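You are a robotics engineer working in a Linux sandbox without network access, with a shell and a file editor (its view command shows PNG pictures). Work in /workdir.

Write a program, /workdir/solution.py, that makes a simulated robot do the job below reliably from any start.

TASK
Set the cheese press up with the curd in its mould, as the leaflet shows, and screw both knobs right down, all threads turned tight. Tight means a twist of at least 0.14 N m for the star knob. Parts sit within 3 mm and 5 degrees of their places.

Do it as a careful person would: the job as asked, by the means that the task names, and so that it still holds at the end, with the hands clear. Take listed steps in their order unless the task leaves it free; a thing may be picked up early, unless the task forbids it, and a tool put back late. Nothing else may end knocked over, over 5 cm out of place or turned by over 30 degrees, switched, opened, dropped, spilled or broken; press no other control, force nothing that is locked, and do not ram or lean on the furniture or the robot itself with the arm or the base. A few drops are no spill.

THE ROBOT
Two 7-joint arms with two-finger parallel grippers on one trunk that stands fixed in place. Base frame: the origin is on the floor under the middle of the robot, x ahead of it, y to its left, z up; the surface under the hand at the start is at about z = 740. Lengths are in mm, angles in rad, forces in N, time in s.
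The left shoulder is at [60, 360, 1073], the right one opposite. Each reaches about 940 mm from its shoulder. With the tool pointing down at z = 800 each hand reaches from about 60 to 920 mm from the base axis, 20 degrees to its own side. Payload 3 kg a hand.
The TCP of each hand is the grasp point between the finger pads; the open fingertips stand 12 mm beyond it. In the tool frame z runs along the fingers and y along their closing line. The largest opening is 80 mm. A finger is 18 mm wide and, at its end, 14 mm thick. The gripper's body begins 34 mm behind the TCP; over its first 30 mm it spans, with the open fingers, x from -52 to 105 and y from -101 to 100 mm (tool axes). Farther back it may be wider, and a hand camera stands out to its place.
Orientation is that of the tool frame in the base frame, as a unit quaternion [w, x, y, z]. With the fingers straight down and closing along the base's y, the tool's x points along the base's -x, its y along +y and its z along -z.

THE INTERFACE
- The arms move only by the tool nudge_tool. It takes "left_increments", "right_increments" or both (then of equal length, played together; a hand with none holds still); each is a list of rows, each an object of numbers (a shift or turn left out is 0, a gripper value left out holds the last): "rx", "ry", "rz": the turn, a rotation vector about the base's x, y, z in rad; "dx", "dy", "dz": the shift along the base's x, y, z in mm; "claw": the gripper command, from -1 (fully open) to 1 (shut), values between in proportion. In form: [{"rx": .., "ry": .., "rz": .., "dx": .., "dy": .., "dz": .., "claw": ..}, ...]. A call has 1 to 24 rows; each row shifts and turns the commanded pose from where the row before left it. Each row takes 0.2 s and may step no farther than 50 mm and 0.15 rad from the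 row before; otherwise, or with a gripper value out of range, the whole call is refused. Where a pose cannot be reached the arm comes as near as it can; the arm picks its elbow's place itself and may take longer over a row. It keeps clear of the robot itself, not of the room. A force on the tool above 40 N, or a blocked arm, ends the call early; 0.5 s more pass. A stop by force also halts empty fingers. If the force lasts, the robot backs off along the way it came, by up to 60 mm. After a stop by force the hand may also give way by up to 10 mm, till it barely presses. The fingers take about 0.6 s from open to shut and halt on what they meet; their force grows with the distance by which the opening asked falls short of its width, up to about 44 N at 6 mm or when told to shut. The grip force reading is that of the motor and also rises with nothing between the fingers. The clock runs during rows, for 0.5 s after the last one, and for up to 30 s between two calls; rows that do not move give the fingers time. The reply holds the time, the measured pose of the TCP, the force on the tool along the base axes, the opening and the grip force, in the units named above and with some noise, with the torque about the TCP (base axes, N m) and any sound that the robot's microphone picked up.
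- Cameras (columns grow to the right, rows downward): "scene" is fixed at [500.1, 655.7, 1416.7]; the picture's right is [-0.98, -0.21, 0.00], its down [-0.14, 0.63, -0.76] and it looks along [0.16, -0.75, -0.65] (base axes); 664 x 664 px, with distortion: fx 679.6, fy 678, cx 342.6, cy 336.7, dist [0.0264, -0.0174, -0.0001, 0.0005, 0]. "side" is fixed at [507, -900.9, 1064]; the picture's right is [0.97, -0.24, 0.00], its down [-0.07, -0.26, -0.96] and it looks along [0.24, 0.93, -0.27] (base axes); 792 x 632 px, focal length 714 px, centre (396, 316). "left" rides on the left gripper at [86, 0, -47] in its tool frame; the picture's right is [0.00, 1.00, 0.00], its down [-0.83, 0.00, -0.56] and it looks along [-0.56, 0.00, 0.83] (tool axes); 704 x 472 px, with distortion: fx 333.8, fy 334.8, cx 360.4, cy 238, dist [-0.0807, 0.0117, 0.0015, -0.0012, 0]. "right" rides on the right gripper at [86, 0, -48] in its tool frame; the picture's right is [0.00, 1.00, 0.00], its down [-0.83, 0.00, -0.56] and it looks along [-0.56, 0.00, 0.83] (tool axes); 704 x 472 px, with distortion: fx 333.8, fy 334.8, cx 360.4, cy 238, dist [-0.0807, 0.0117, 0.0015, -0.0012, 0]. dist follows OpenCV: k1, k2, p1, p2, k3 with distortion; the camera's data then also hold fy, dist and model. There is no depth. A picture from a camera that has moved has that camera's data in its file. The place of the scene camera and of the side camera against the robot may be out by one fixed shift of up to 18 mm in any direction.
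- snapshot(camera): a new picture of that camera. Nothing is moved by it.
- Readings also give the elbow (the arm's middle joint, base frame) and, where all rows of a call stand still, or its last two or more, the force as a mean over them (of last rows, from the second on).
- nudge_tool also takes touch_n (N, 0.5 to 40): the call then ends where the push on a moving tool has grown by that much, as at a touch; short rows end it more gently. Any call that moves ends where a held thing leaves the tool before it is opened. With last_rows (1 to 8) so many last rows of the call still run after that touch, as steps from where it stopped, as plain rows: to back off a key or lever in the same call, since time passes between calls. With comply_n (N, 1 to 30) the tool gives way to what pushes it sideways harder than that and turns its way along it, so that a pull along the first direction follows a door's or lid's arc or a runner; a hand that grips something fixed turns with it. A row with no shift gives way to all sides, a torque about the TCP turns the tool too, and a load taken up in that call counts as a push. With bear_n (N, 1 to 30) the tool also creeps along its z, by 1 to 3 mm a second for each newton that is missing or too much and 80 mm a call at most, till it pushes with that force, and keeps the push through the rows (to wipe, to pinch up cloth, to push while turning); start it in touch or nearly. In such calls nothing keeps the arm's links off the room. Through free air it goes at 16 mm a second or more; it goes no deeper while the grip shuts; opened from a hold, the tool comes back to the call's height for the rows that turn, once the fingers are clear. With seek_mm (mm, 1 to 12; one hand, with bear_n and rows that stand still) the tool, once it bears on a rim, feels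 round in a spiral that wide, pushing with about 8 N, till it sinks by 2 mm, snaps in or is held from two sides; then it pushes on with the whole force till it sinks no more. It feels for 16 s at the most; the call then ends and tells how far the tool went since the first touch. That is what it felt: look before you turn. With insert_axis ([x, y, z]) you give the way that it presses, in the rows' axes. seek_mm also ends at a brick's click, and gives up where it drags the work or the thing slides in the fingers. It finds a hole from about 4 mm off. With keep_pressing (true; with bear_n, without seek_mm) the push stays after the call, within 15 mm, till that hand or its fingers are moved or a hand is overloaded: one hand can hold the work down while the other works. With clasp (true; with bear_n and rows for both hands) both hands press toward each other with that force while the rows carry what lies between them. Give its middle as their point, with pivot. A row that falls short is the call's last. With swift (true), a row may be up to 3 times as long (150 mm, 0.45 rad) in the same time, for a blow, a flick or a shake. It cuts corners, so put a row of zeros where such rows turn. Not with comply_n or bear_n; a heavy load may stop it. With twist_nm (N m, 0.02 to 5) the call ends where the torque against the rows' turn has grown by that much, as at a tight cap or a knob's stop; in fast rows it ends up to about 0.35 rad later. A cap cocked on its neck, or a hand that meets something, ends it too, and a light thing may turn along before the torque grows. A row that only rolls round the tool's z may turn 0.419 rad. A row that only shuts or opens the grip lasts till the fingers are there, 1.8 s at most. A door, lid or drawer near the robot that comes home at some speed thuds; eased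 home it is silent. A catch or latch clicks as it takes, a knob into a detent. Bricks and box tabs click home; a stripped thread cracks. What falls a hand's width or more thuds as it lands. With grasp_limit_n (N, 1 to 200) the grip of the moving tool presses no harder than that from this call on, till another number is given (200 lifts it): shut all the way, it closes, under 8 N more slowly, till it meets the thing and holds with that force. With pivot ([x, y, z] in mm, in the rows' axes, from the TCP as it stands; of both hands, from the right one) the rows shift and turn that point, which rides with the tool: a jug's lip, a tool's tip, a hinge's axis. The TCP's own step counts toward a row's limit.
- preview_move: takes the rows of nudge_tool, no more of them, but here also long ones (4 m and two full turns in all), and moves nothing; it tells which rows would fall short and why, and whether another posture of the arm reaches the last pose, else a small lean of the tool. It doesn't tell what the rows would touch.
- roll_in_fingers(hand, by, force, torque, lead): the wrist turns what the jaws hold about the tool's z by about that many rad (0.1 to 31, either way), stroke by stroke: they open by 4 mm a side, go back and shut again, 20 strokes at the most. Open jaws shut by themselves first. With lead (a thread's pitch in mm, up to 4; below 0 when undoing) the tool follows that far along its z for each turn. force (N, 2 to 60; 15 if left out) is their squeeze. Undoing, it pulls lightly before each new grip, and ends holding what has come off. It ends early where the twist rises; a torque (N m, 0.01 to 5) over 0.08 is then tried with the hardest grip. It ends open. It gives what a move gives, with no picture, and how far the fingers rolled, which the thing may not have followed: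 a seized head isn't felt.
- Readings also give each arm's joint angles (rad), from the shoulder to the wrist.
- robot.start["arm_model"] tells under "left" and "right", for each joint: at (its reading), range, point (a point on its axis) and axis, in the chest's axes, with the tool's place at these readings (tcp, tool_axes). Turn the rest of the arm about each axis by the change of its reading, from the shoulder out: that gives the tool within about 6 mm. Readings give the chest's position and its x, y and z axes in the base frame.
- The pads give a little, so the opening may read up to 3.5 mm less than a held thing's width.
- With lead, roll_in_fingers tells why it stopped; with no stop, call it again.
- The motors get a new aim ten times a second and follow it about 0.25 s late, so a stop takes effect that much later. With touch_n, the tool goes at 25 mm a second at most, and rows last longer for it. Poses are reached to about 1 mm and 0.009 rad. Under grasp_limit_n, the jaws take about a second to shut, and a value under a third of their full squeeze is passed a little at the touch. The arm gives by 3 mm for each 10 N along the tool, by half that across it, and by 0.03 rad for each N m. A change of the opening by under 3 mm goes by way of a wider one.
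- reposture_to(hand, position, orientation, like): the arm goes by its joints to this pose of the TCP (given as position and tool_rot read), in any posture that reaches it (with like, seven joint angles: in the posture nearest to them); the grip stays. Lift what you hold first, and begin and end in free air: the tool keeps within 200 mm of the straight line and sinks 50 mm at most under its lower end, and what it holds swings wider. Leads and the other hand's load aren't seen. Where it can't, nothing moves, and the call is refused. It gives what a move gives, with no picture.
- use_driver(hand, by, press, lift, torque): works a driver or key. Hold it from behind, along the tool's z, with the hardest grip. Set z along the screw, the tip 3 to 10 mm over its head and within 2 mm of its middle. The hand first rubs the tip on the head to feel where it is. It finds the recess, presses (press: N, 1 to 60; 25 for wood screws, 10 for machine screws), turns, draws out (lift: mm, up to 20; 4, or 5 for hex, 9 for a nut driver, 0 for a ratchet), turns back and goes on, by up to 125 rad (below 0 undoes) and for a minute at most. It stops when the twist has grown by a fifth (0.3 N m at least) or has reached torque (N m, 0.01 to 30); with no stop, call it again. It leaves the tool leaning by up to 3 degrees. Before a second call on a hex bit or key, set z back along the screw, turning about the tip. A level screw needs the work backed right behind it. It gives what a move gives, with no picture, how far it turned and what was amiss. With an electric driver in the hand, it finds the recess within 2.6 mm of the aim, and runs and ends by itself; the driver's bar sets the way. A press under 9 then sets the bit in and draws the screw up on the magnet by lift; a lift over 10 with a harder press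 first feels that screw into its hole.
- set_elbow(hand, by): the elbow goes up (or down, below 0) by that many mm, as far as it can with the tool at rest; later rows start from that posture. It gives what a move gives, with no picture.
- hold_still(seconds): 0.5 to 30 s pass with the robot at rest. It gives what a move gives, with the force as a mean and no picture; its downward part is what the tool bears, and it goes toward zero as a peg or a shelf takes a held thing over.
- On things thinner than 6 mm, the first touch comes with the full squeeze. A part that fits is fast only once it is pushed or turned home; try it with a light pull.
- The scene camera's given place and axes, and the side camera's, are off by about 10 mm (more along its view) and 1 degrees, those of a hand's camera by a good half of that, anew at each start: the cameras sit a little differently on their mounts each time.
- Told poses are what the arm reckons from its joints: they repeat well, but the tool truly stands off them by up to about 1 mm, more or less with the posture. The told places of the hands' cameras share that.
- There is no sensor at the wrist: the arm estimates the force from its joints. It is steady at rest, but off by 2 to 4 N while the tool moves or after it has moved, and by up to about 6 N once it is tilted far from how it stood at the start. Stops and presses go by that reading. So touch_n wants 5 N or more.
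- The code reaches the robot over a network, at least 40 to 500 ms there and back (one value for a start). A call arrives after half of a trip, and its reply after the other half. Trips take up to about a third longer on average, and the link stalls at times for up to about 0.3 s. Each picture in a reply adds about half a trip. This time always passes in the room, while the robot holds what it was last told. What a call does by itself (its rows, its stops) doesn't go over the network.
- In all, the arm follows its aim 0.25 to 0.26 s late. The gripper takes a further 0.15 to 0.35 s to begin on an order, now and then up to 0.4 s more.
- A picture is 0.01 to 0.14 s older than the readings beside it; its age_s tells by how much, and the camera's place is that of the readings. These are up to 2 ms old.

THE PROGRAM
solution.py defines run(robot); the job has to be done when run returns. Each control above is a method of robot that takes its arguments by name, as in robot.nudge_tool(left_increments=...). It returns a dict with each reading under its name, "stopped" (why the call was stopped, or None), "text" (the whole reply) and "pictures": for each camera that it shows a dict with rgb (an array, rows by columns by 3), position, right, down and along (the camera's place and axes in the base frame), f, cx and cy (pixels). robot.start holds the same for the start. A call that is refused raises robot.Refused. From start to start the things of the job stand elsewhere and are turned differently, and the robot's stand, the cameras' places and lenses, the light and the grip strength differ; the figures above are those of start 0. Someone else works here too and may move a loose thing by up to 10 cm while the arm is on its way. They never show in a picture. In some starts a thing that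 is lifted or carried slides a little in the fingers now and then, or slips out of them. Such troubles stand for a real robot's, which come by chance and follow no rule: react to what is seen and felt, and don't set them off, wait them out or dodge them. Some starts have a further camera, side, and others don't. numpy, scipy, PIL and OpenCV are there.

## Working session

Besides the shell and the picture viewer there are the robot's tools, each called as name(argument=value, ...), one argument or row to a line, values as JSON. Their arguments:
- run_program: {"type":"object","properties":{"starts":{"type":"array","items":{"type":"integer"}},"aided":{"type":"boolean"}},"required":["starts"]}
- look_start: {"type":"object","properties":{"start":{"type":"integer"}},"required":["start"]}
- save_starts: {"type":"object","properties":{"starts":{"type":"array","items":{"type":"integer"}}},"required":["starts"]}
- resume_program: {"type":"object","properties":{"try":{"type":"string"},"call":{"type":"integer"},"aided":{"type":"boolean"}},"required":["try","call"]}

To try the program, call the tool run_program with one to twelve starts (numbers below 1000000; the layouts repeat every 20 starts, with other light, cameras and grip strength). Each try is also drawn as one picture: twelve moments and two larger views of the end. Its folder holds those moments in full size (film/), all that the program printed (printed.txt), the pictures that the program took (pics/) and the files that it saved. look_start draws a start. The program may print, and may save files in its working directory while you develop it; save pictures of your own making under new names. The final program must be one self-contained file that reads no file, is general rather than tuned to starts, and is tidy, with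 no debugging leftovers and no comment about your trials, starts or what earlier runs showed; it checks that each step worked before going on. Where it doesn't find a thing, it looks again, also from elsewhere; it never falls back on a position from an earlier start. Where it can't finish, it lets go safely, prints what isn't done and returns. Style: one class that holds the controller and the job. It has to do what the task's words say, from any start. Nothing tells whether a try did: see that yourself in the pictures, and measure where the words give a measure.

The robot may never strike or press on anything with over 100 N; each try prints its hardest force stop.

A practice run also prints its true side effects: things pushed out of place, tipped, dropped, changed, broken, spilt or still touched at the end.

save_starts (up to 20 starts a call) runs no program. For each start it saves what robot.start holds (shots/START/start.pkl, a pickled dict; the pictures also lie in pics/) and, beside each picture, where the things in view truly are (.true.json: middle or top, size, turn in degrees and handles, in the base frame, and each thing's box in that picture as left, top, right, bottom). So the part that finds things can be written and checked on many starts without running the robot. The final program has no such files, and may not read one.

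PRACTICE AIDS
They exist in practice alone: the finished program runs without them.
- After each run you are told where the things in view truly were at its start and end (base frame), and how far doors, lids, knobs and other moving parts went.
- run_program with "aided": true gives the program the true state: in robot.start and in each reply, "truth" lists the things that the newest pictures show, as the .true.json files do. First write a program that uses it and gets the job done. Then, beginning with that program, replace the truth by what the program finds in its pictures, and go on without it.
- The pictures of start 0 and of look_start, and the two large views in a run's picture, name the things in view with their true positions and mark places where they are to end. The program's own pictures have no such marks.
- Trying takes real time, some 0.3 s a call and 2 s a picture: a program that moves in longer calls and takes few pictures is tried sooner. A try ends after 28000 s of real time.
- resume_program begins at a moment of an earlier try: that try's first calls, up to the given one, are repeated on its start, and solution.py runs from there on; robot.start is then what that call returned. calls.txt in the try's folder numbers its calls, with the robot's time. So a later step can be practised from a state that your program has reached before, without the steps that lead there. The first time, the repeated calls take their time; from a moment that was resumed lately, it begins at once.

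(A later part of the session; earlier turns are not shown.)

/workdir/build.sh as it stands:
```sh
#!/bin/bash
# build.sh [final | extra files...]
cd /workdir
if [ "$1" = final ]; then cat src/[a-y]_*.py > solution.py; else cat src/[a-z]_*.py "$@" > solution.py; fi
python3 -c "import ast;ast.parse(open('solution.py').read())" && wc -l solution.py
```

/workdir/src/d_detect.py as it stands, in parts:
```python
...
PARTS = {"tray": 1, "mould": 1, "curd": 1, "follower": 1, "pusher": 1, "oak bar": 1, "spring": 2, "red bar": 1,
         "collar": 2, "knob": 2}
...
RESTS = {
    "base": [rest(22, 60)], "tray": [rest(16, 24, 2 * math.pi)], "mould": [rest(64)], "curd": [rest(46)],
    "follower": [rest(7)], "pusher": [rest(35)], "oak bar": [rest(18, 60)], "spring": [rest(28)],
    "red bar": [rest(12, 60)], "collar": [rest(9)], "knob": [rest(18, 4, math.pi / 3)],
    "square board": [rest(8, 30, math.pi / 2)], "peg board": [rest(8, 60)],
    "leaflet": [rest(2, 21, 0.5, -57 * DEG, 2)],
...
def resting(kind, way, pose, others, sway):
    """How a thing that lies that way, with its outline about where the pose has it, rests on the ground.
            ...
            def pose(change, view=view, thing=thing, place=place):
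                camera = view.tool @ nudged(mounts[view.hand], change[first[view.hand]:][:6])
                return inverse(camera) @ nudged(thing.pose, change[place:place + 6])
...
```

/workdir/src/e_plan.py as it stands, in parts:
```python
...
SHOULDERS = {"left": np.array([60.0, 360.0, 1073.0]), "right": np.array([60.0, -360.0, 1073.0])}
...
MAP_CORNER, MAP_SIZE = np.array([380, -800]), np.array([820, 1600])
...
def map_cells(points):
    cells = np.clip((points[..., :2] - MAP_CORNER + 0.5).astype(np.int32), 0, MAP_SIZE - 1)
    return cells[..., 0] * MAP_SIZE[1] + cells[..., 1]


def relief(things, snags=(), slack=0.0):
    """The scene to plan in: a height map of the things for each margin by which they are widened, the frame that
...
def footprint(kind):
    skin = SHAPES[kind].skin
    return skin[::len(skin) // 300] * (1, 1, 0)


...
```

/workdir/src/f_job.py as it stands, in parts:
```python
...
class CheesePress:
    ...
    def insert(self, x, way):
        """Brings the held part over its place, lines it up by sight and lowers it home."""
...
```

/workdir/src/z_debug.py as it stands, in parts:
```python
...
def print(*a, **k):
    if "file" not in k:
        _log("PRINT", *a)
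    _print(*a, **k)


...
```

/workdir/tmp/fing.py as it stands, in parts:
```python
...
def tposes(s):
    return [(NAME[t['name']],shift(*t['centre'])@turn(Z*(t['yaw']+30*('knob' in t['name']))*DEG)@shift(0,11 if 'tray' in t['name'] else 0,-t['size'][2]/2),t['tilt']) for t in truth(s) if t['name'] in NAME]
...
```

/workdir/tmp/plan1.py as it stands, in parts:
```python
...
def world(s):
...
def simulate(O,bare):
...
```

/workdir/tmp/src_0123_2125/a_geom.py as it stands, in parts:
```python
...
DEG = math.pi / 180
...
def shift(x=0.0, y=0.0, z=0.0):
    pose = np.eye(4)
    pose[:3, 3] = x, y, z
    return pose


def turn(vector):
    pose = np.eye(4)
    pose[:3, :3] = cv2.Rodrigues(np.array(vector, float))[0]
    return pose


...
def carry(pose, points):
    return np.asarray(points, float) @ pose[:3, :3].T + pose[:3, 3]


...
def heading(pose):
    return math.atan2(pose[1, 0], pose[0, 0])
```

```bash
cd /workdir; export OMP_NUM_THREADS=1; cat > tmp/d5.py <<'EOF'
from plan1 import *
for s in range(20):
    O,b=world(s)
    print(s,' '.join(f"{t.kind[:3]}({t.pose[0,3]:.0f},{t.pose[1,3]:.0f}"+(f",{heading(t.pose)/DEG:.0f})" if t.kind in('base','oak bar','red bar','peg board','square board') else ')') for t in O if t.kind!='leaflet'))
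EOF
python3 tmp/d5.py; cat tmp/fing.py | head -30
```

```text
0 bas(603,-19,90) peg(750,-315,-90) squ(749,237,-92) tra(810,290) mou(858,148) cur(676,321) fol(568,177) pus(797,57) oak(921,-325,-175) red(785,-315,-90) spr(836,-440) col(672,-203) spr(565,-230) col(718,-263) kno(570,-176) kno(612,-274)
1 bas(783,14,-179) peg(750,-315,-90) squ(753,254,-93) tra(779,326) mou(815,181) cur(571,251) fol(578,-47) pus(689,-111) oak(850,-315,-90) red(785,-315,-90) spr(645,-22) col(928,-303) spr(716,-344) col(669,-398) kno(594,-146) kno(576,-319)
2 bas(761,24,0) squ(761,264,-87) peg(750,-315,-90) tra(866,328) mou(801,182) cur(683,342) fol(673,183) pus(624,-162) oak(947,-380,-115) red(785,-315,-90) spr(816,-110) col(605,-40) spr(605,-81) col(777,-140) kno(565,-256) kno(650,-396)
3 bas(771,-96,-89) peg(750,-367,-90) squ(750,195,0) tra(886,257) mou(766,143) cur(568,303) fol(587,16) pus(604,160) oak(918,-434,-147) red(785,-367,-90) spr(557,-328) col(564,-281) spr(553,-110) col(696,-521) kno(601,-215) kno(635,-386)
4 bas(651,-69,-10) squ(747,261,-94) peg(750,-315,-90) tra(892,308) mou(837,171) cur(678,348) fol(639,72) pus(877,-45) oak(738,-496,-102) red(566,-393,-77) spr(844,-402) col(846,-251) spr(668,-226) col(592,-193) kno(570,-255) kno(781,-349)
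5 bas(695,-115,36) peg(751,-411,-90) squ(741,159,-85) tra(812,226) mou(843,92) cur(660,234) fol(694,87) pus(598,151) oak(851,-410,-90) red(786,-411,-90) spr(678,-485) col(746,-553) spr(797,-561) col(560,-515) kno(734,-273) kno(578,-406)
6 bas(765,-90,-90) peg(760,-342,-91) squ(752,210,-94) tra(836,262) mou(855,104) cur(682,297) fol(623,-5) pus(878,-136) oak(916,-402,-24) red(747,-447,-87) spr(832,-497) col(591,-266) spr(593,-346) col(648,-579) kno(650,-266) kno(622,-494)
7 bas(795,54,-82) squ(750,345,-90) peg(750,-215,-90) tra(838,393) mou(748,233) cur(675,427) fol(578,403) pus(584,163) oak(792,-160,3) red(763,-310,-90) spr(603,78) col(826,-347) spr(673,-378) col(681,-261) kno(574,-161) kno(563,-363)
8 bas(718,5,92) squ(750,295,-90) peg(750,-265,-90) tra(590,233) mou(720,178) cur(675,377) fol(817,206) pus(603,390) oak(888,-316,129) red(773,-262,-93) spr(865,-92) col(651,-252) spr(552,-280) col(693,-419) kno(572,-204) kno(626,-319)
9 bas(696,-60,-74) squ(750,245,-90) peg(750,-315,-90) tra(889,318) mou(797,188) cur(675,327) fol(572,134) pus(792,112) oak(831,-206,90) red(785,-315,-90) spr(882,-181) col(819,-472) spr(751,-324) col(565,-292) kno(634,-302) kno(605,-375)
10 bas(778,21,89) squ(752,299,-89) peg(750,-265,-90) tra(889,367) mou(855,222) cur(578,306) fol(588,87) pus(584,166) oak(594,-207,98) red(675,-428,-24) spr(690,-172) col(710,-249) spr(778,-173) col(612,-66) kno(660,-225) kno(793,-278)
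11 bas(785,-83,97) squ(750,195,-90) peg(750,-365,-90) tra(894,284) mou(843,117) cur(675,277) fol(609,156) pus(618,-177) oak(670,-526,-3) red(785,-365,-90) spr(859,-227) col(820,-492) spr(672,-232) col(926,-346) kno(566,-289) kno(643,-374)
12 bas(753,-43,3) peg(750,-315,-90) squ(757,233,-93) tra(866,278) mou(751,144) cur(687,319) fol(569,329) pus(579,-118) oak(910,-354,-161) red(785,-315,-90) spr(563,52) col(703,-475) spr(549,-190) col(801,-455) kno(679,-207) kno(673,-263)
13 bas(755,1,-177) peg(750,-215,-90) squ(757,364,-93) tra(819,416) mou(766,243) cur(686,449) fol(608,358) pus(632,159) oak(911,-204,-4) red(576,24,113) spr(796,-355) col(570,-182) spr(809,101) col(665,-224) kno(720,-287) kno(582,-311)
14 bas(767,158,-93) peg(750,-115,-90) squ(730,447,-85) tra(824,509) mou(809,339) cur(649,522) fol(584,234) pus(615,142) oak(883,-175,81) red(563,8,-74) spr(819,-118) col(877,59) spr(656,-29) col(665,-274) kno(622,-130) kno(794,-190)
15 bas(686,75,7) peg(750,-215,-90) squ(750,333,-92) tra(811,386) mou(839,233) cur(677,417) fol(599,226) pus(599,464) oak(688,-420,21) red(845,-222,-174) spr(783,-112) col(585,-117) spr(873,33) col(819,-107) kno(695,-74) kno(610,-240)
16 bas(782,-47,-82) squ(750,230,-90) peg(747,-312,-92) tra(808,263) mou(773,137) cur(675,312) fol(607,97) pus(680,207) oak(847,-315,-92) red(782,-313,-92) spr(673,56) col(635,-61) spr(620,-10) col(614,-161) kno(627,-253) kno(615,-408)
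17 bas(765,-40,-88) squ(750,245,-90) peg(750,-315,-90) tra(719,197) mou(864,142) cur(575,270) fol(596,60) pus(877,32) oak(904,-349,147) red(785,-315,-90) spr(557,-381) col(788,-181) spr(581,-425) col(624,-195) kno(561,-272) kno(665,-310)
18 bas(680,-106,167) peg(757,-413,-92) squ(755,140,-90) tra(835,230) mou(734,45) cur(680,222) fol(601,100) pus(629,-256) oak(886,-510,-111) red(669,-574,-178) spr(787,-518) col(671,-421) spr(884,-205) col(648,-469) kno(568,-256) kno(565,-352)
19 bas(759,12,64) peg(750,-265,-90) squ(750,295,-90) tra(902,300) mou(701,202) cur(675,377) fol(599,282) pus(590,63) oak(889,-350,91) red(785,-265,-90) spr(611,-101) col(675,-247) spr(737,-423) col(604,-377) kno(570,-152) kno(570,-285)
from dev import *
from scipy.spatial import cKDTree
NAME={'cheese press base':'base','whey tray':'tray','cheese mould':'mould','fresh curd':'curd','cheese follower':'follower','pusher block':'pusher','oak pressure bar':'oak bar','press spring':'spring','red cross bar':'red bar','brass collar':'collar','star knob':'knob','cheese mould board':'square board','press spring board':'peg board'}
def tposes(s):
    return [(NAME[t['name']],shift(*t['centre'])@turn(Z*(t['yaw']+30*('knob' in t['name']))*DEG)@shift(0,11 if 'tray' in t['name'] else 0,-t['size'][2]/2),t['tilt']) for t in truth(s) if t['name'] in NAME]
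if __name__=='__main__':
  M0,E0,P0=pickle.load(open('tmp/dims.pkl','rb'))
  ims=[]
  for f in ['runs/004_start0/left3.pkl','runs/004_start0/left4.pkl']:
    v=loadv(f); print(v.opening); w=v.opening/2; a=8.75
    ed=[]
    for s in(1,-1):
        for A,B in [((a,9.6,-7),(a,9.6,8)),((a,8.6,-7),(-a,8.6,-7)),((-a,.3,-7),(-a,8,-7)),((a-1,.5,11),(a-1,9,11)),((-a,0,-7),(-a,0,0)),((a,0,-7),(a,9,-7))]:
            ed.append(line((A[0],s*(w+A[1]),A[2]),(B[0],s*(w+B[1]),B[2]),1))
    sh=model(ed); C=inverse(nudged(CAMERA_MOUNT,np.r_[1.475,-0.029,2.441,-.0033,-.003,-.0078]))
    for s in(1,-1):
        c=project(v,carry(C,[0,s*(w+6),0])); ims.append(overlay(v,[(sh,C,[])],600,box=(c[0],c[1],130),gamma=.6))
  grid(ims,'tmp/m1.png',2)
```

```bash
cd /workdir; export OMP_NUM_THREADS=1; cat > tmp/rand.py <<'EOF'
from plan1 import *
SH={5:-100,3:-50,6:-50,11:-50,18:-100,7:100,13:100,14:200,15:100,8:50,10:50,19:50}
POOL=collections.defaultdict(list)
for s in range(20):
    for k,T,t in tposes(s):
        if k in PARTS or k=='base': POOL[k].append((T[0,3],T[1,3]-SH.get(s,0),heading(T)))
def rworld(seed):
    r=np.random.default_rng(seed); sh=SH.get(int(r.integers(20)),0)
    O=[Record(kind='peg board',pose=shift(750,-315+sh,740)@turn(-Z*math.pi/2)),Record(kind='square board',pose=shift(750,245+sh,740))]
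    O.append(Record(kind='leaflet',pose=shift(919,-30+sh,741)@RESTS['leaflet'][0].pose))
    def draw(k):
        x,y,h=POOL[k][r.integers(len(POOL[k]))]
        if k=='red bar' and abs(x-785)<3: return shift(785,-315+sh,740)@turn(-Z*math.pi/2)
        if r.random()<0.4 or k not in('base','oak bar','red bar'): h=r.uniform(-math.pi,math.pi)
        return shift(max(552,x+r.normal()*18),y+sh+r.normal()*30,740)@turn(h*Z)
    while True:
        T=draw('base'); c=map_cells(carry(T,footprint('base')))
        if relief(O).maps[2][c].max()<741 and carry(T,footprint('base'))[:,0].min()>515: break
    O.insert(0,Record(kind='base',pose=T)); G=list(O)
    for k in ['red bar','oak bar','tray','mould','curd','follower','pusher','spring','spring','collar','collar','knob','knob']:
        m=relief([t for t in O if 'board' not in t.kind]).maps[4]
        for _ in range(500):
            T=draw(k); P=carry(T,footprint(k))
            if m[map_cells(P)].max()<741 and P[:,0].min()>525 and np.abs(P[:,1]-sh).max()<610 and min(np.linalg.norm((T[:3,3]-S)[:2]) for S in SHOULDERS.values())<890:
                T=resting(k,RESTS[k][0],T,G,(0,0))
                if T[2,2]>0.93: break
        O.append(Record(kind=k,pose=T))
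    bare=np.ones(MAP_SIZE,bool); bare[:520-380]=0; bare[:805-380,800+405+sh:]=0; bare[:,:800-620+sh]=0; bare[:,800+620+sh:]=0; bare[1040-380:]=0
    return O,bare.ravel()
if __name__=='__main__':
  for s in range(int(sys.argv[1]),int(sys.argv[2])):
    t0=time.time()
    try: ok,o=simulate(*rworld(s))
    except Exception as e:
        import traceback; ok,o=False,traceback.format_exc()[-600:]
    print(s,'OK ' if ok else 'BAD','%.0fs'%(time.time()-t0),o,flush=True)
EOF
nohup python3 tmp/rand.py 100 220 > tmp/rand1.txt 2>&1 &
./build.sh; sleep 45; cat tmp/rand1.txt
```

```text
2026 solution.py
```

run_program(
  starts=[61,62,64,66,68,71,72,74,76,77,78,79],
)

```text
start 61: the program ran to its end; ended at 1520 s after 963 calls; force stops 0; side effects: none; picture: runs/014_start61/film.png
truly, at the start (base frame, mm): cheese press base middle [783.0, 14.0, 843.0], turned -179.0 degrees; whey tray middle [771.0, 318.0, 757.0], turned -45.0 degrees; cheese mould middle [815.0, 181.0, 780.0], turned -93.0 degrees; fresh curd middle [571.0, 251.0, 764.0], turned 115.0 degrees; cheese follower middle [578.0, -47.0, 754.0], turned 118.0 degrees; pusher block middle [689.0, -111.0, 757.0], turned 110.0 degrees; oak pressure bar middle [850.0, -315.0, 757.0], turned -90.0 degrees; red cross bar middle [785.0, -315.0, 754.0], turned -90.0 degrees; press spring middle [645.0, -22.0, 755.0], turned -15.0 degrees; brass collar middle [928.0, -303.0, 744.0], turned 11.0 degrees; press spring middle [716.0, -344.0, 763.0], turned 10.0 degrees; brass collar middle [669.0, -398.0, 752.0], turned -95.0 degrees; star knob middle [594.0, -146.0, 749.0], turned -174.0 degrees; star knob middle [576.0, -319.0, 749.0], turned -135.0 degrees; cheese mould board middle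 [753.0, 254.0, 744.0], turned -93.0 degrees; press spring board middle [750.0, -315.0, 750.0], turned -90.0 degrees
truly, at the end (base frame, mm): cheese press base middle [667.0, 27.0, 843.0], turned 161.0 degrees; whey tray middle [670.0, 38.0, 773.0], turned 161.0 degrees; cheese mould middle [666.0, 27.0, 800.0], turned -132.0 degrees; fresh curd middle [666.0, 28.0, 792.0], turned 141.0 degrees; cheese follower middle [667.0, 26.0, 830.0], turned 109.0 degrees; pusher block middle [667.0, 26.0, 841.0], turned 117.0 degrees; oak pressure bar middle [667.0, 27.0, 868.0], turned 161.0 degrees; red cross bar middle [667.0, 27.0, 913.0], turned 160.0 degrees; press spring middle [742.0, 1.0, 892.0], turned -125.0 degrees; brass collar middle [743.0, 1.0, 923.0], turned 12.0 degrees; press spring middle [592.0, 54.0, 892.0], turned 33.0 degrees; brass collar middle [591.0, 53.0, 923.0], turned -85.0 degrees; star knob middle [742.0, 0.0, 939.0], turned -45.0 degrees; star knob middle [591.0, 53.0, 939.0], turned -105.0 degrees; orange t-shirt middle [670.0, 511.0, 751.0], its own corners (two of the hem, then the upper outer ends) [[790.0, 535.0, 753.0], [788.0, 470.0, 749.0], [702.0, 441.0, 749.0], [703.0, 584.0, 751.0]], the middle of its top edge [795.0, 514.0, 748.0], 27% lying open
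Setback: the left arm was stopped: stopped in row 4 (left hand): the held thing left the tool; the commanded pose is now the measured one
Setback: the curd is not where it was
Setback: the left arm was stopped: stopped in row 4 (left hand): the held thing left the tool; the commanded pose is now the measured one
Setback: the curd is not where it was
Setback: the pusher is not where it was
Setback: the pusher is not where it was
Setback: the pusher is not where it was
Setback: the red bar does not go in
The press is set up and both knobs are tight.

start 62: the program ran to its end; ended at 1518 s after 978 calls; force stops 0; side effects: none; picture: runs/014_start62/film.png
truly, at the start (base frame, mm): cheese press base middle [761.0, 24.0, 843.0], turned 0.0 degrees; whey tray middle [868.0, 340.0, 757.0], turned 172.0 degrees; cheese mould middle [801.0, 183.0, 780.0], turned 150.0 degrees; fresh curd middle [682.0, 343.0, 772.0], turned -87.0 degrees; cheese follower middle [673.0, 183.0, 762.0], turned 14.0 degrees; pusher block middle [624.0, -161.0, 757.0], turned 148.0 degrees; oak pressure bar middle [947.0, -379.0, 749.0], turned -115.0 degrees; red cross bar middle [785.0, -315.0, 754.0], turned -90.0 degrees; press spring middle [816.0, -110.0, 755.0], turned 129.0 degrees; brass collar middle [605.0, -40.0, 744.0], turned -111.0 degrees; press spring middle [605.0, -81.0, 755.0], turned 8.0 degrees; brass collar middle [777.0, -139.0, 744.0], turned 169.0 degrees; star knob middle [565.0, -255.0, 749.0], turned 144.0 degrees; star knob middle [650.0, -396.0, 757.0], turned -27.0 degrees; cheese mould board middle [761.0, 264.0, 744.0], turned -87.0 degrees; press spring board middle [750.0, -315.0, 750.0], turned -90.0 degrees
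truly, at the end (base frame, mm): cheese press base middle [762.0, 24.0, 843.0], turned 0.0 degrees; whey tray middle [763.0, 13.0, 773.0], turned 0.0 degrees; cheese mould middle [763.0, 23.0, 800.0], turned 120.0 degrees; fresh curd middle [762.0, 23.0, 792.0], turned 130.0 degrees; cheese follower middle [762.0, 23.0, 830.0], turned -116.0 degrees; pusher block middle [763.0, 23.0, 841.0], turned 158.0 degrees; oak pressure bar middle [763.0, 24.0, 868.0], turned -180.0 degrees; red cross bar middle [763.0, 24.0, 913.0], turned 1.0 degrees; press spring middle [842.0, 25.0, 892.0], turned 68.0 degrees; brass collar middle [683.0, 23.0, 923.0], turned -111.0 degrees; press spring middle [682.0, 24.0, 892.0], turned 28.0 degrees; brass collar middle [843.0, 24.0, 923.0], turned 92.0 degrees; star knob middle [682.0, 23.0, 939.0], turned -176.0 degrees; star knob middle [842.0, 24.0, 939.0], turned 170.0 degrees; orange t-shirt middle [670.0, 511.0, 751.0], its own corners (two of the hem, then the upper outer ends) [[790.0, 535.0, 753.0], [788.0, 470.0, 749.0], [702.0, 441.0, 749.0], [703.0, 584.0, 751.0]], the middle of its top edge [795.0, 514.0, 748.0], 27% lying open
Setback: the left arm was stopped: stopped in row 4 (left hand): the held thing left the tool; the commanded pose is now the measured one
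Setback: the curd is not where it was
Setback: the right arm was stopped: stopped in row 4 (right hand): the held thing left the tool; the commanded pose is now the measured one
Setback: the knob is not where it was
The press is set up and both knobs are tight.

start 64: the program ran to its end; ended at 1492 s after 822 calls; force stops 0; side effects: none; picture: runs/014_start64/film.png
truly, at the start (base frame, mm): cheese press base middle [651.0, -69.0, 843.0], turned -10.0 degrees; whey tray middle [900.0, 317.0, 754.0], turned 148.0 degrees; cheese mould middle [837.0, 171.0, 780.0], turned 157.0 degrees; fresh curd middle [678.0, 348.0, 772.0], turned -94.0 degrees; cheese follower middle [639.0, 72.0, 754.0], turned -138.0 degrees; pusher block middle [877.0, -45.0, 757.0], turned -46.0 degrees; oak pressure bar middle [738.0, -497.0, 754.0], turned -102.0 degrees; red cross bar middle [566.0, -393.0, 746.0], turned -77.0 degrees; press spring middle [844.0, -402.0, 763.0], turned -107.0 degrees; brass collar middle [846.0, -251.0, 752.0], turned -76.0 degrees; press spring middle [668.0, -226.0, 763.0], turned -116.0 degrees; brass collar middle [592.0, -193.0, 744.0], turned -180.0 degrees; star knob middle [570.0, -255.0, 749.0], turned -176.0 degrees; star knob middle [781.0, -349.0, 757.0], turned 122.0 degrees; press spring board middle [750.0, -315.0, 750.0], turned -90.0 degrees; cheese mould board middle [747.0, 261.0, 744.0], turned -94.0 degrees
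truly, at the end (base frame, mm): cheese press base middle [656.0, 26.0, 843.0], turned 15.0 degrees; whey tray middle [659.0, 16.0, 773.0], turned 15.0 degrees; cheese mould middle [656.0, 26.0, 800.0], turned 141.0 degrees; fresh curd middle [655.0, 25.0, 792.0], turned -110.0 degrees; cheese follower middle [656.0, 26.0, 830.0], turned -123.0 degrees; pusher block middle [656.0, 26.0, 841.0], turned 108.0 degrees; oak pressure bar middle [656.0, 26.0, 868.0], turned -165.0 degrees; red cross bar middle [655.0, 25.0, 913.0], turned 15.0 degrees; press spring middle [732.0, 46.0, 892.0], turned -52.0 degrees; brass collar middle [734.0, 46.0, 923.0], turned -77.0 degrees; press spring middle [578.0, 5.0, 892.0], turned -71.0 degrees; brass collar middle [578.0, 5.0, 923.0], turned 177.0 degrees; star knob middle [579.0, 6.0, 939.0], turned -160.0 degrees; star knob middle [733.0, 46.0, 939.0], turned 7.0 degrees; orange t-shirt middle [671.0, 511.0, 751.0], its own corners (two of the hem, then the upper outer ends) [[790.0, 535.0, 753.0], [788.0, 469.0, 749.0], [702.0, 441.0, 749.0], [703.0, 584.0, 751.0]], the middle of its top edge [796.0, 514.0, 748.0], 27% lying open
The press is set up and both knobs are tight.

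start 66: the program ran to its end; ended at 1599 s after 876 calls; force stops 0; side effects: none; picture: runs/014_start66/film.png
truly, at the start (base frame, mm): cheese press base middle [765.0, -90.0, 843.0], turned -90.0 degrees; whey tray middle [837.0, 251.0, 757.0], turned 6.0 degrees; cheese mould middle [866.0, 96.0, 778.0], turned -102.0 degrees; fresh curd middle [682.0, 297.0, 772.0], turned -94.0 degrees; cheese follower middle [623.0, -5.0, 754.0], turned -76.0 degrees; pusher block middle [878.0, -136.0, 757.0], turned -143.0 degrees; oak pressure bar middle [917.0, -402.0, 755.0], turned -24.0 degrees; red cross bar middle [747.0, -447.0, 754.0], turned -87.0 degrees; press spring middle [832.0, -497.0, 755.0], turned 178.0 degrees; brass collar middle [591.0, -266.0, 744.0], turned -1.0 degrees; press spring middle [593.0, -346.0, 755.0], turned -176.0 degrees; brass collar middle [648.0, -579.0, 744.0], turned 52.0 degrees; star knob middle [650.0, -266.0, 757.0], turned 84.0 degrees; star knob middle [622.0, -494.0, 749.0], turned 13.0 degrees; cheese mould board middle [752.0, 210.0, 744.0], turned -94.0 degrees; press spring board middle [760.0, -342.0, 750.0], turned -91.0 degrees
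truly, at the end (base frame, mm): cheese press base middle [674.0, -86.0, 843.0], turned -141.0 degrees; whey tray middle [667.0, -78.0, 773.0], turned -142.0 degrees; cheese mould middle [674.0, -86.0, 800.0], turned 27.0 degrees; fresh curd middle [674.0, -85.0, 792.0], turned -159.0 degrees; cheese follower middle [674.0, -86.0, 830.0], turned -107.0 degrees; pusher block middle [674.0, -86.0, 841.0], turned -124.0 degrees; oak pressure bar middle [673.0, -86.0, 868.0], turned -141.0 degrees; red cross bar middle [675.0, -86.0, 913.0], turned 39.0 degrees; press spring middle [612.0, -138.0, 892.0], turned 6.0 degrees; brass collar middle [736.0, -36.0, 923.0], turned -4.0 degrees; press spring middle [736.0, -36.0, 892.0], turned -119.0 degrees; brass collar middle [612.0, -137.0, 923.0], turned 91.0 degrees; star knob middle [736.0, -36.0, 939.0], turned 62.0 degrees; star knob middle [612.0, -137.0, 939.0], turned -11.0 degrees; orange t-shirt middle [670.0, 461.0, 751.0], its own corners (two of the hem, then the upper outer ends) [[790.0, 485.0, 753.0], [788.0, 420.0, 749.0], [702.0, 391.0, 749.0], [703.0, 534.0, 751.0]], the middle of its top edge [795.0, 464.0, 748.0], 27% lying open; press spring board middle [760.0, -342.0, 750.0], turned -91.0 degrees
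Setback: the curd is not where it was
The press is set up and both knobs are tight.

start 68: the program ran to its end; ended at 1661 s after 1063 calls; force stops 0; side effects: none; picture: runs/014_start68/film.png
truly, at the start (base frame, mm): cheese press base middle [718.0, 5.0, 843.0], turned 92.0 degrees; whey tray middle [579.0, 237.0, 753.0], turned -110.0 degrees; cheese mould middle [720.0, 178.0, 780.0], turned -133.0 degrees; fresh curd middle [675.0, 377.0, 772.0], turned -90.0 degrees; cheese follower middle [817.0, 206.0, 762.0], turned -38.0 degrees; pusher block middle [603.0, 390.0, 757.0], turned 78.0 degrees; oak pressure bar middle [890.0, -316.0, 756.0], turned 129.0 degrees; red cross bar middle [773.0, -262.0, 754.0], turned -92.0 degrees; press spring middle [865.0, -92.0, 755.0], turned 111.0 degrees; brass collar middle [651.0, -252.0, 752.0], turned 29.0 degrees; press spring middle [552.0, -280.0, 755.0], turned 58.0 degrees; brass collar middle [694.0, -419.0, 744.0], turned 129.0 degrees; star knob middle [572.0, -204.0, 749.0], turned 116.0 degrees; star knob middle [626.0, -319.0, 757.0], turned 11.0 degrees; cheese mould board middle [750.0, 295.0, 744.0], turned -90.0 degrees; press spring board middle [750.0, -265.0, 750.0], turned -90.0 degrees
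truly, at the end (base frame, mm): cheese press base middle [626.0, 2.0, 843.0], turned 46.0 degrees; whey tray middle [634.0, -5.0, 773.0], turned 45.0 degrees; cheese mould middle [626.0, 3.0, 800.0], turned 174.0 degrees; fresh curd middle [625.0, 3.0, 792.0], turned 175.0 degrees; cheese follower middle [626.0, 2.0, 830.0], turned -53.0 degrees; pusher block middle [626.0, 2.0, 841.0], turned -17.0 degrees; oak pressure bar middle [626.0, 2.0, 868.0], turned -135.0 degrees; red cross bar middle [625.0, 3.0, 913.0], turned -134.0 degrees; press spring middle [681.0, 60.0, 892.0], turned 37.0 degrees; brass collar middle [569.0, -55.0, 923.0], turned 45.0 degrees; press spring middle [570.0, -54.0, 892.0], turned 104.0 degrees; brass collar middle [681.0, 59.0, 923.0], turned -145.0 degrees; star knob middle [570.0, -55.0, 939.0], turned 117.0 degrees; star knob middle [681.0, 60.0, 939.0], turned 71.0 degrees; orange t-shirt middle [670.0, 561.0, 751.0], its own corners (two of the hem, then the upper outer ends) [[790.0, 585.0, 753.0], [788.0, 520.0, 749.0], [702.0, 491.0, 749.0], [703.0, 634.0, 751.0]], the middle of its top edge [795.0, 564.0, 748.0], 27% lying open
Setback: the left arm was stopped: stopped in row 4 (left hand): the held thing left the tool; the commanded pose is now the measured one
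Setback: the tray is not where it was
Setback: the left arm was stopped: stopped in row 4 (left hand): the held thing left the tool; the commanded pose is now the measured one
Setback: the tray is not where it was
Setback: the left arm was stopped: stopped in row 4 (left hand): the held thing left the tool; the commanded pose is now the measured one
Setback: the tray is not where it was
Setback: the left arm was stopped: stopped in row 4 (left hand): the held thing left the tool; the commanded pose is now the measured one
Setback: the tray is not where it was
Setback: the oak bar is not where it was
Setback: the oak bar is not where it was
Setback: the oak bar is not where it was
Setback: the oak bar is not where it was
Setback: the oak bar is not where it was
Setback: the oak bar is not where it was
Setback: the oak bar is not where it was
Setback: the oak bar is not where it was
The press is set up and both knobs are tight.

start 71: the program ran to its end; ended at 1631 s after 1027 calls; force stops 0; side effects: none; picture: runs/014_start71/film.png
truly, at the start (base frame, mm): cheese press base middle [785.0, -83.0, 843.0], turned 97.0 degrees; whey tray middle [906.0, 281.0, 754.0], turned 74.0 degrees; cheese mould middle [843.0, 117.0, 780.0], turned 24.0 degrees; fresh curd middle [675.0, 277.0, 772.0], turned -90.0 degrees; cheese follower middle [608.0, 156.0, 759.0], turned 144.0 degrees; pusher block middle [618.0, -177.0, 757.0], turned 144.0 degrees; oak pressure bar middle [670.0, -526.0, 749.0], turned -3.0 degrees; red cross bar middle [785.0, -365.0, 754.0], turned -90.0 degrees; press spring middle [859.0, -227.0, 755.0], turned -160.0 degrees; brass collar middle [820.0, -492.0, 744.0], turned 117.0 degrees; press spring middle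 [672.0, -232.0, 755.0], turned 114.0 degrees; brass collar middle [926.0, -346.0, 744.0], turned 85.0 degrees; star knob middle [566.0, -289.0, 749.0], turned -70.0 degrees; star knob middle [643.0, -374.0, 757.0], turned 145.0 degrees; cheese mould board middle [750.0, 195.0, 744.0], turned -90.0 degrees; press spring board middle [750.0, -365.0, 750.0], turned -90.0 degrees
truly, at the end (base frame, mm): cheese press base middle [725.0, -67.0, 843.0], turned 125.0 degrees; whey tray middle [734.0, -61.0, 773.0], turned 125.0 degrees; cheese mould middle [725.0, -67.0, 800.0], turned 9.0 degrees; fresh curd middle [725.0, -67.0, 792.0], turned -57.0 degrees; cheese follower middle [725.0, -67.0, 830.0], turned -50.0 degrees; pusher block middle [724.0, -67.0, 841.0], turned -151.0 degrees; oak pressure bar middle [725.0, -68.0, 868.0], turned -54.0 degrees; red cross bar middle [724.0, -68.0, 913.0], turned -55.0 degrees; press spring middle [678.0, -2.0, 892.0], turned -19.0 degrees; brass collar middle [678.0, -2.0, 923.0], turned -9.0 degrees; press spring middle [770.0, -132.0, 892.0], turned 112.0 degrees; brass collar middle [771.0, -133.0, 923.0], turned -179.0 degrees; star knob middle [771.0, -133.0, 939.0], turned -58.0 degrees; star knob middle [678.0, -2.0, 939.0], turned -175.0 degrees; orange t-shirt middle [670.0, 461.0, 751.0], its own corners (two of the hem, then the upper outer ends) [[790.0, 485.0, 753.0], [788.0, 420.0, 749.0], [702.0, 391.0, 749.0], [703.0, 534.0, 751.0]], the middle of its top edge [795.0, 464.0, 748.0], 27% lying open; press spring board middle [743.0, -373.0, 750.0], turned -87.0 degrees
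Setback: the left arm was stopped: stopped in row 2 (left hand): the held thing left the tool; the commanded pose is now the measured one
Setback: the tray is not where it was
Setback: the right arm was stopped: stopped in row 12 (right hand): the held thing left the tool; the commanded pose is now the measured one
Setback: the tray is not where it was
Setback: the tray is nowhere to be seen
Setback: the right arm was stopped: stopped in row 3 (right hand): the held thing left the tool; the commanded pose is now the measured one
Setback: the spring is not where it was
Setback: the knob is not where it was
The press is set up and both knobs are tight.

start 72: the program ran to its end; ended at 1379 s after 911 calls; force stops 0; side effects: none; picture: runs/014_start72/film.png
truly, at the start (base frame, mm): cheese press base middle [753.0, -43.0, 843.0], turned 3.0 degrees; whey tray middle [857.0, 284.0, 757.0], turned -126.0 degrees; cheese mould middle [751.0, 144.0, 780.0], turned -75.0 degrees; fresh curd middle [687.0, 319.0, 772.0], turned -93.0 degrees; cheese follower middle [569.0, 329.0, 754.0], turned 165.0 degrees; pusher block middle [579.0, -118.0, 757.0], turned 30.0 degrees; oak pressure bar middle [911.0, -354.0, 755.0], turned -161.0 degrees; red cross bar middle [785.0, -315.0, 754.0], turned -90.0 degrees; press spring middle [563.0, 52.0, 755.0], turned -84.0 degrees; brass collar middle [703.0, -475.0, 744.0], turned -62.0 degrees; press spring middle [549.0, -190.0, 755.0], turned -135.0 degrees; brass collar middle [801.0, -455.0, 744.0], turned -175.0 degrees; star knob middle [679.0, -207.0, 757.0], turned 175.0 degrees; star knob middle [673.0, -263.0, 757.0], turned 168.0 degrees; press spring board middle [750.0, -315.0,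 750.0], turned -90.0 degrees; cheese mould board middle [757.0, 233.0, 744.0], turned -93.0 degrees
truly, at the end (base frame, mm): cheese press base middle [754.0, -43.0, 843.0], turned 1.0 degrees; whey tray middle [756.0, -54.0, 773.0], turned 1.0 degrees; cheese mould middle [756.0, -42.0, 800.0], turned -94.0 degrees; fresh curd middle [756.0, -42.0, 792.0], turned -122.0 degrees; cheese follower middle [756.0, -42.0, 830.0], turned -144.0 degrees; pusher block middle [755.0, -42.0, 841.0], turned 44.0 degrees; oak pressure bar middle [754.0, -42.0, 868.0], turned -179.0 degrees; red cross bar middle [755.0, -43.0, 913.0], turned -179.0 degrees; press spring middle [675.0, -44.0, 892.0], turned -116.0 degrees; brass collar middle [835.0, -41.0, 923.0], turned 139.0 degrees; press spring middle [835.0, -41.0, 892.0], turned 35.0 degrees; brass collar middle [674.0, -44.0, 923.0], turned -74.0 degrees; star knob middle [674.0, -44.0, 939.0], turned 111.0 degrees; star knob middle [834.0, -41.0, 939.0], turned -9.0 degrees; orange t-shirt middle [671.0, 511.0, 751.0], its own corners (two of the hem, then the upper outer ends) [[790.0, 535.0, 753.0], [788.0, 469.0, 749.0], [702.0, 441.0, 749.0], [703.0, 584.0, 751.0]], the middle of its top edge [796.0, 514.0, 748.0], 27% lying open
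The press is set up and both knobs are tight.

start 74: the program ran to its end; ended at 1609 s after 968 calls; force stops 0; side effects: none; picture: runs/014_start74/film.png
truly, at the start (base frame, mm): cheese press base middle [767.0, 158.0, 843.0], turned -93.0 degrees; whey tray middle [835.0, 508.0, 757.0], turned 87.0 degrees; cheese mould middle [809.0, 339.0, 780.0], turned -68.0 degrees; fresh curd middle [649.0, 522.0, 772.0], turned -85.0 degrees; cheese follower middle [584.0, 234.0, 754.0], turned -33.0 degrees; pusher block middle [615.0, 142.0, 757.0], turned 122.0 degrees; oak pressure bar middle [887.0, -175.0, 756.0], turned 81.0 degrees; red cross bar middle [563.0, 8.0, 746.0], turned -74.0 degrees; press spring middle [819.0, -118.0, 763.0], turned 167.0 degrees; brass collar middle [877.0, 59.0, 744.0], turned -143.0 degrees; press spring middle [656.0, -29.0, 763.0], turned 19.0 degrees; brass collar middle [665.0, -274.0, 744.0], turned 125.0 degrees; star knob middle [622.0, -130.0, 757.0], turned 2.0 degrees; star knob middle [794.0, -190.0, 757.0], turned -158.0 degrees; press spring board middle [750.0, -115.0, 750.0], turned -90.0 degrees
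truly, at the end (base frame, mm): cheese press base middle [591.0, 237.0, 843.0], turned 166.0 degrees; whey tray middle [594.0, 248.0, 773.0], turned 167.0 degrees; cheese mould middle [592.0, 238.0, 800.0], turned -162.0 degrees; fresh curd middle [592.0, 238.0, 792.0], turned 107.0 degrees; cheese follower middle [591.0, 237.0, 830.0], turned -173.0 degrees; pusher block middle [591.0, 238.0, 841.0], turned -12.0 degrees; oak pressure bar middle [590.0, 238.0, 868.0], turned -14.0 degrees; red cross bar middle [590.0, 238.0, 913.0], turned 166.0 degrees; press spring middle [513.0, 257.0, 892.0], turned 93.0 degrees; brass collar middle [513.0, 256.0, 923.0], turned 38.0 degrees; press spring middle [668.0, 218.0, 892.0], turned -81.0 degrees; brass collar middle [668.0, 218.0, 923.0], turned -50.0 degrees; star knob middle [669.0, 218.0, 939.0], turned 22.0 degrees; star knob middle [513.0, 256.0, 939.0], turned 93.0 degrees; orange t-shirt middle [671.0, 711.0, 751.0], its own corners (two of the hem, then the upper outer ends) [[790.0, 735.0, 753.0], [788.0, 669.0, 749.0], [702.0, 641.0, 749.0], [703.0, 784.0, 751.0]], the middle of its top edge [796.0, 714.0, 748.0], 27% lying open; cheese mould board middle [733.0, 451.0, 744.0], turned -86.0 degrees
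Setback: the left arm was stopped: stopped in row 4 (left hand): the held thing left the tool; the commanded pose is now the measured one
Setback: the curd is not where it was
Setback: the collar is not where it was
Setback: the right arm was stopped: stopped in row 14 (right hand): the held thing left the tool; the commanded pose is now the measured one
Setback: the collar is not where it was
Setback: the left hand did not get through: stopped in row 4 (left hand): the force on the tool changed by as much as was asked; the commanded pose now lies on the row's line, as far along as the tool got
Setback: the left hand did not get through: stopped in row 4 (left hand): the force on the tool changed by as much as was asked; the commanded pose now lies on the row's line, as far along as the tool got
The press is set up and both knobs are tight.

start 76: the program ran to its end; ended at 1364 s after 821 calls; force stops 0; side effects: none; picture: runs/014_start76/film.png
truly, at the start (base frame, mm): cheese press base middle [782.0, -46.0, 843.0], turned -82.0 degrees; whey tray middle [819.0, 261.0, 757.0], turned 80.0 degrees; cheese mould middle [773.0, 137.0, 780.0], turned -22.0 degrees; fresh curd middle [675.0, 312.0, 772.0], turned -90.0 degrees; cheese follower middle [606.0, 96.0, 758.0], turned 56.0 degrees; pusher block middle [680.0, 207.0, 765.0], turned 166.0 degrees; oak pressure bar middle [847.0, -315.0, 757.0], turned -92.0 degrees; red cross bar middle [782.0, -313.0, 754.0], turned -92.0 degrees; press spring middle [673.0, 56.0, 755.0], turned 164.0 degrees; brass collar middle [635.0, -60.0, 744.0], turned -170.0 degrees; press spring middle [620.0, -10.0, 755.0], turned 88.0 degrees; brass collar middle [614.0, -161.0, 744.0], turned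 165.0 degrees; star knob middle [627.0, -252.0, 757.0], turned -113.0 degrees; star knob middle [606.0, -408.0, 750.0], turned 125.0 degrees; cheese mould board middle [750.0, 230.0, 744.0], turned -90.0 degrees; orange t-shirt middle [670.0, 511.0, 751.0], its own corners (two of the hem, then the upper outer ends) [[790.0, 535.0, 753.0], [788.0, 470.0, 749.0], [702.0, 441.0, 749.0], [703.0, 584.0, 751.0]], the middle of its top edge [795.0, 514.0, 748.0], 27% lying open
truly, at the end (base frame, mm): cheese press base middle [782.0, -46.0, 843.0], turned -82.0 degrees; whey tray middle [772.0, -47.0, 773.0], turned -82.0 degrees; cheese mould middle [783.0, -46.0, 800.0], turned -114.0 degrees; fresh curd middle [782.0, -45.0, 792.0], turned -101.0 degrees; cheese follower middle [783.0, -47.0, 830.0], turned -85.0 degrees; pusher block middle [783.0, -47.0, 841.0], turned 104.0 degrees; oak pressure bar middle [782.0, -47.0, 868.0], turned -82.0 degrees; red cross bar middle [783.0, -46.0, 913.0], turned -82.0 degrees; press spring middle [771.0, 33.0, 892.0], turned 143.0 degrees; brass collar middle [771.0, 33.0, 923.0], turned 17.0 degrees; press spring middle [795.0, -125.0, 892.0], turned -174.0 degrees; brass collar middle [795.0, -125.0, 923.0], turned -116.0 degrees; star knob middle [771.0, 33.0, 939.0], turned 58.0 degrees; star knob middle [794.0, -125.0, 939.0], turned -69.0 degrees; orange t-shirt middle [670.0, 511.0, 751.0], its own corners (two of the hem, then the upper outer ends) [[790.0, 535.0, 753.0], [788.0, 470.0, 749.0], [702.0, 441.0, 749.0], [703.0, 584.0, 751.0]], the middle of its top edge [795.0, 514.0, 748.0], 27% lying open
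The press is set up and both knobs are tight.

start 77: the program ran to its end; ended at 1437 s after 811 calls; force stops 0; side effects: none; picture: runs/014_start77/film.png
truly, at the start (base frame, mm): cheese press base middle [765.0, -40.0, 843.0], turned -88.0 degrees; whey tray middle [729.0, 202.0, 757.0], turned 119.0 degrees; cheese mould middle [874.0, 136.0, 778.0], turned 89.0 degrees; fresh curd middle [575.0, 270.0, 764.0], turned -123.0 degrees; cheese follower middle [596.0, 60.0, 754.0], turned 39.0 degrees; pusher block middle [877.0, 32.0, 757.0], turned 166.0 degrees; oak pressure bar middle [905.0, -349.0, 755.0], turned 147.0 degrees; red cross bar middle [785.0, -315.0, 754.0], turned -90.0 degrees; press spring middle [557.0, -381.0, 755.0], turned -62.0 degrees; brass collar middle [788.0, -181.0, 744.0], turned -5.0 degrees; press spring middle [581.0, -425.0, 755.0], turned -176.0 degrees; brass collar middle [625.0, -191.0, 749.0], turned -71.0 degrees; star knob middle [561.0, -272.0, 749.0], turned -140.0 degrees; star knob middle [665.0, -310.0, 757.0], turned 44.0 degrees; cheese mould board middle [750.0, 245.0, 744.0], turned -90.0 degrees; orange t-shirt middle [671.0, 511.0, 751.0], its own corners (two of the hem, then the upper outer ends) [[790.0, 535.0, 753.0], [788.0, 469.0, 749.0], [702.0, 441.0, 749.0], [703.0, 584.0, 751.0]], the middle of its top edge [796.0, 514.0, 748.0], 27% lying open
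truly, at the end (base frame, mm): cheese press base middle [656.0, -47.0, 843.0], turned -35.0 degrees; whey tray middle [650.0, -57.0, 773.0], turned -34.0 degrees; cheese mould middle [656.0, -48.0, 800.0], turned -176.0 degrees; fresh curd middle [655.0, -48.0, 792.0], turned -65.0 degrees; cheese follower middle [656.0, -48.0, 830.0], turned 104.0 degrees; pusher block middle [656.0, -48.0, 841.0], turned 41.0 degrees; oak pressure bar middle [655.0, -47.0, 868.0], turned -35.0 degrees; red cross bar middle [655.0, -47.0, 913.0], turned 145.0 degrees; press spring middle [722.0, -92.0, 892.0], turned -8.0 degrees; brass collar middle [589.0, -2.0, 923.0], turned 110.0 degrees; press spring middle [590.0, -1.0, 892.0], turned -89.0 degrees; brass collar middle [625.0, -191.0, 749.0], turned -71.0 degrees; star knob middle [561.0, -272.0, 749.0], turned -140.0 degrees; star knob middle [665.0, -310.0, 757.0], turned 44.0 degrees; orange t-shirt middle [671.0, 511.0, 751.0], its own corners (two of the hem, then the upper outer ends) [[790.0, 535.0, 753.0], [788.0, 469.0, 749.0], [702.0, 441.0, 749.0], [703.0, 584.0, 751.0]], the middle of its top edge [796.0, 514.0, 748.0], 27% lying open
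Setback: the left arm was stopped: stopped in row 4 (left hand): the held thing left the tool; the commanded pose is now the measured one
Setback: the curd is not where it was
Setback: the left arm was stopped: stopped in row 4 (left hand): the held thing left the tool; the commanded pose is now the measured one
Setback: the curd is not where it was
Setback: the curd is not where it was
Setback: the collar is not where it was
Setback: the collar is not where it was
Setback: the collar is not where it was
Setback: the collar is not where it was
Not done: fit the collar, fit the knob, fit the knob, screw a knob down, screw a knob down

start 78: the program ran to its end; ended at 1274 s after 760 calls; force stops 0; side effects: none; picture: runs/014_start78/film.png
truly, at the start (base frame, mm): cheese press base middle [680.0, -106.0, 843.0], turned 167.0 degrees; whey tray middle [846.0, 229.0, 757.0], turned 87.0 degrees; cheese mould middle [734.0, 45.0, 780.0], turned -54.0 degrees; fresh curd middle [680.0, 222.0, 772.0], turned -90.0 degrees; cheese follower middle [601.0, 99.0, 754.0], turned -110.0 degrees; pusher block middle [629.0, -256.0, 757.0], turned -109.0 degrees; oak pressure bar middle [888.0, -510.0, 756.0], turned -111.0 degrees; red cross bar middle [669.0, -575.0, 746.0], turned -178.0 degrees; press spring middle [787.0, -518.0, 763.0], turned -177.0 degrees; brass collar middle [671.0, -421.0, 752.0], turned 116.0 degrees; press spring middle [884.0, -205.0, 755.0], turned 95.0 degrees; brass collar middle [647.0, -469.0, 752.0], turned -126.0 degrees; star knob middle [568.0, -256.0, 749.0], turned 18.0 degrees; star knob middle [565.0, -352.0, 749.0], turned 166.0 degrees; cheese mould board middle [756.0, 140.0, 744.0], turned -90.0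 degrees
truly, at the end (base frame, mm): cheese press base middle [679.0, -106.0, 843.0], turned 167.0 degrees; whey tray middle [682.0, -96.0, 773.0], turned 167.0 degrees; cheese mould middle [679.0, -107.0, 800.0], turned -36.0 degrees; fresh curd middle [678.0, -108.0, 792.0], turned 117.0 degrees; cheese follower middle [679.0, -107.0, 830.0], turned -124.0 degrees; pusher block middle [679.0, -106.0, 841.0], turned -102.0 degrees; oak pressure bar middle [680.0, -106.0, 868.0], turned -13.0 degrees; red cross bar middle [679.0, -106.0, 913.0], turned 167.0 degrees; press spring middle [602.0, -87.0, 892.0], turned -101.0 degrees; brass collar middle [757.0, -124.0, 923.0], turned 132.0 degrees; press spring middle [757.0, -124.0, 892.0], turned 151.0 degrees; brass collar middle [602.0, -88.0, 923.0], turned -88.0 degrees; star knob middle [757.0, -124.0, 939.0], turned 56.0 degrees; star knob middle [601.0, -88.0, 939.0], turned 177.0 degrees; orange t-shirt middle [670.0, 411.0, 751.0], its own corners (two of the hem, then the upper outer ends) [[790.0, 435.0, 753.0], [788.0, 369.0, 749.0], [702.0, 341.0, 749.0], [703.0, 484.0, 751.0]], the middle of its top edge [796.0, 414.0, 748.0], 27% lying open; press spring board middle [757.0, -413.0, 750.0], turned -92.0 degrees
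The press is set up and both knobs are tight.

start 79: the program ran to its end; ended at 841 s after 503 calls; force stops 0; side effects: none; picture: runs/014_start79/film.png
truly, at the start (base frame, mm): cheese press base middle [759.0, 12.0, 843.0], turned 64.0 degrees; whey tray middle [914.0, 300.0, 754.0], turned 91.0 degrees; cheese mould middle [701.0, 202.0, 780.0], turned 47.0 degrees; fresh curd middle [675.0, 377.0, 772.0], turned -90.0 degrees; cheese follower middle [598.0, 282.0, 758.0], turned -4.0 degrees; pusher block middle [590.0, 63.0, 757.0], turned -76.0 degrees; oak pressure bar middle [893.0, -350.0, 754.0], turned 91.0 degrees; red cross bar middle [785.0, -265.0, 754.0], turned -90.0 degrees; press spring middle [611.0, -101.0, 755.0], turned 111.0 degrees; brass collar middle [675.0, -247.0, 752.0], turned -90.0 degrees; press spring middle [737.0, -423.0, 755.0], turned -173.0 degrees; brass collar middle [604.0, -377.0, 744.0], turned 8.0 degrees; star knob middle [570.0, -152.0, 749.0], turned -149.0 degrees; star knob middle [570.0, -285.0, 749.0], turned -109.0 degrees; cheese mould board middle [750.0, 295.0, 744.0], turned -90.0 degrees; press spring board middle [750.0, -265.0, 750.0], turned -90.0 degrees
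truly, at the end (base frame, mm): cheese press base middle [759.0, 12.0, 843.0], turned 64.0 degrees; whey tray middle [768.0, 7.0, 773.0], turned 63.0 degrees; cheese mould middle [758.0, 12.0, 800.0], turned -29.0 degrees; fresh curd middle [759.0, 12.0, 792.0], turned 124.0 degrees; cheese follower middle [758.0, 13.0, 830.0], turned 70.0 degrees; pusher block middle [758.0, 12.0, 841.0], turned 158.0 degrees; oak pressure bar middle [893.0, -350.0, 754.0], turned 91.0 degrees; red cross bar middle [785.0, -265.0, 754.0], turned -90.0 degrees; press spring middle [611.0, -101.0, 755.0], turned 111.0 degrees; brass collar middle [675.0, -247.0, 752.0], turned -90.0 degrees; press spring middle [737.0, -423.0, 755.0], turned -173.0 degrees; brass collar middle [604.0, -377.0, 744.0], turned 8.0 degrees; star knob middle [570.0, -152.0, 749.0], turned -149.0 degrees; star knob middle [570.0, -285.0, 749.0], turned -109.0 degrees; orange t-shirt middle [670.0, 561.0, 751.0], its own corners (two of the hem, then the upper outer ends) [[790.0, 585.0, 753.0], [788.0, 520.0, 749.0], [702.0, 491.0, 749.0], [703.0, 634.0, 751.0]], the middle of its top edge [795.0, 564.0, 748.0], 27% lying open
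Setback: the left arm was stopped: stopped in row 4 (left hand): the held thing left the tool; the commanded pose is now the measured one
Setback: the curd is not where it was
Setback: the pusher is not where it was
Setback: the pusher is not where it was
Setback: the pusher is not where it was
Setback: the pusher is not where it was
Setback: the pusher is not where it was
Setback: the pusher is not where it was
Setback: the pusher is not where it was
Setback: the pusher is not where it was
Setback: the pusher is not where it was
Setback: the pusher is not where it was
Setback: the pusher is not where it was
Not done: fit the oak bar, fit the spring, fit the spring, fit the red bar, fit the collar, fit the collar, fit the knob, fit the knob, screw a knob down, screw a knob down
```

```bash
cd /workdir; cat tmp/rand1.txt | cut -c1-260 | grep -c OK; grep BAD tmp/rand1.txt | cut -c1-330; pgrep -f rand.py
```

```text
115
100 BAD 101s tra:L4 mou:L2<-6 cur:L4<-12 fol:L1<-6 pus:L1<-6 oak:CLEARred@570,-220>CLEARcol@670,-420>CLEARspr@710,-480>CLEARkno@630,-380>CLEARspr@670,-460>STUCK spr:R5@590,-80>L1 spr:R4<18 red:L1<-6 col:R5<36 col:R1<18 kno:L1<18(l3<-0,120) kno:R1<18(r8<-24,60)
148 BAD 16s tra:L8<10 mou:L6<-12 cur:L6<12 fol:R2<-6 pus:L3<-12 oak:R7<-18d52 spr:R1 spr:R7<36 red:R1<6 col:R1<18 col:R5<36 kno:R0(r3<-0,120) kno:STUCK
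170 BAD 48s tra:L14<30@710,320>L4 mou:L1 cur:L2 fol:L0 pus:L0 oak:R18<30@610,20>L2<6d32 spr:CLEARkno@650,-160>STUCK spr:R3<12 red:R6<-24 col:R5<36 col:R1<12 kno:L1<12(l3<-0,120) kno:R1<12(l5<-18,120)
206 BAD 107s tra:L14<30@730,300>L5<-10 mou:L2<-6 cur:L3<-6 fol:L1<-6 pus:L1<-6 oak:TOWl0[-126.   77.]-20>CLEARcol@670,-340>CLEARred@690,-440>CLEARspr@730,-500>STUCK spr:R2<-6 spr:R1 red:R0 col:L0<6 col:R0 kno:R0<6(l3<-0,120) kno:R0<6(r3<-0,120)
212 BAD 22s tra:L8@610,0>R4 mou:L4<-6 cur:L5<-12 fol:R3<12 pus:L2<-12 oak:R7<-6d25 spr:R1 spr:R7<36 red:R1<12 col:R0<-6 col:R5<36 kno:R0(r3<-0,120) kno:STUCK
```

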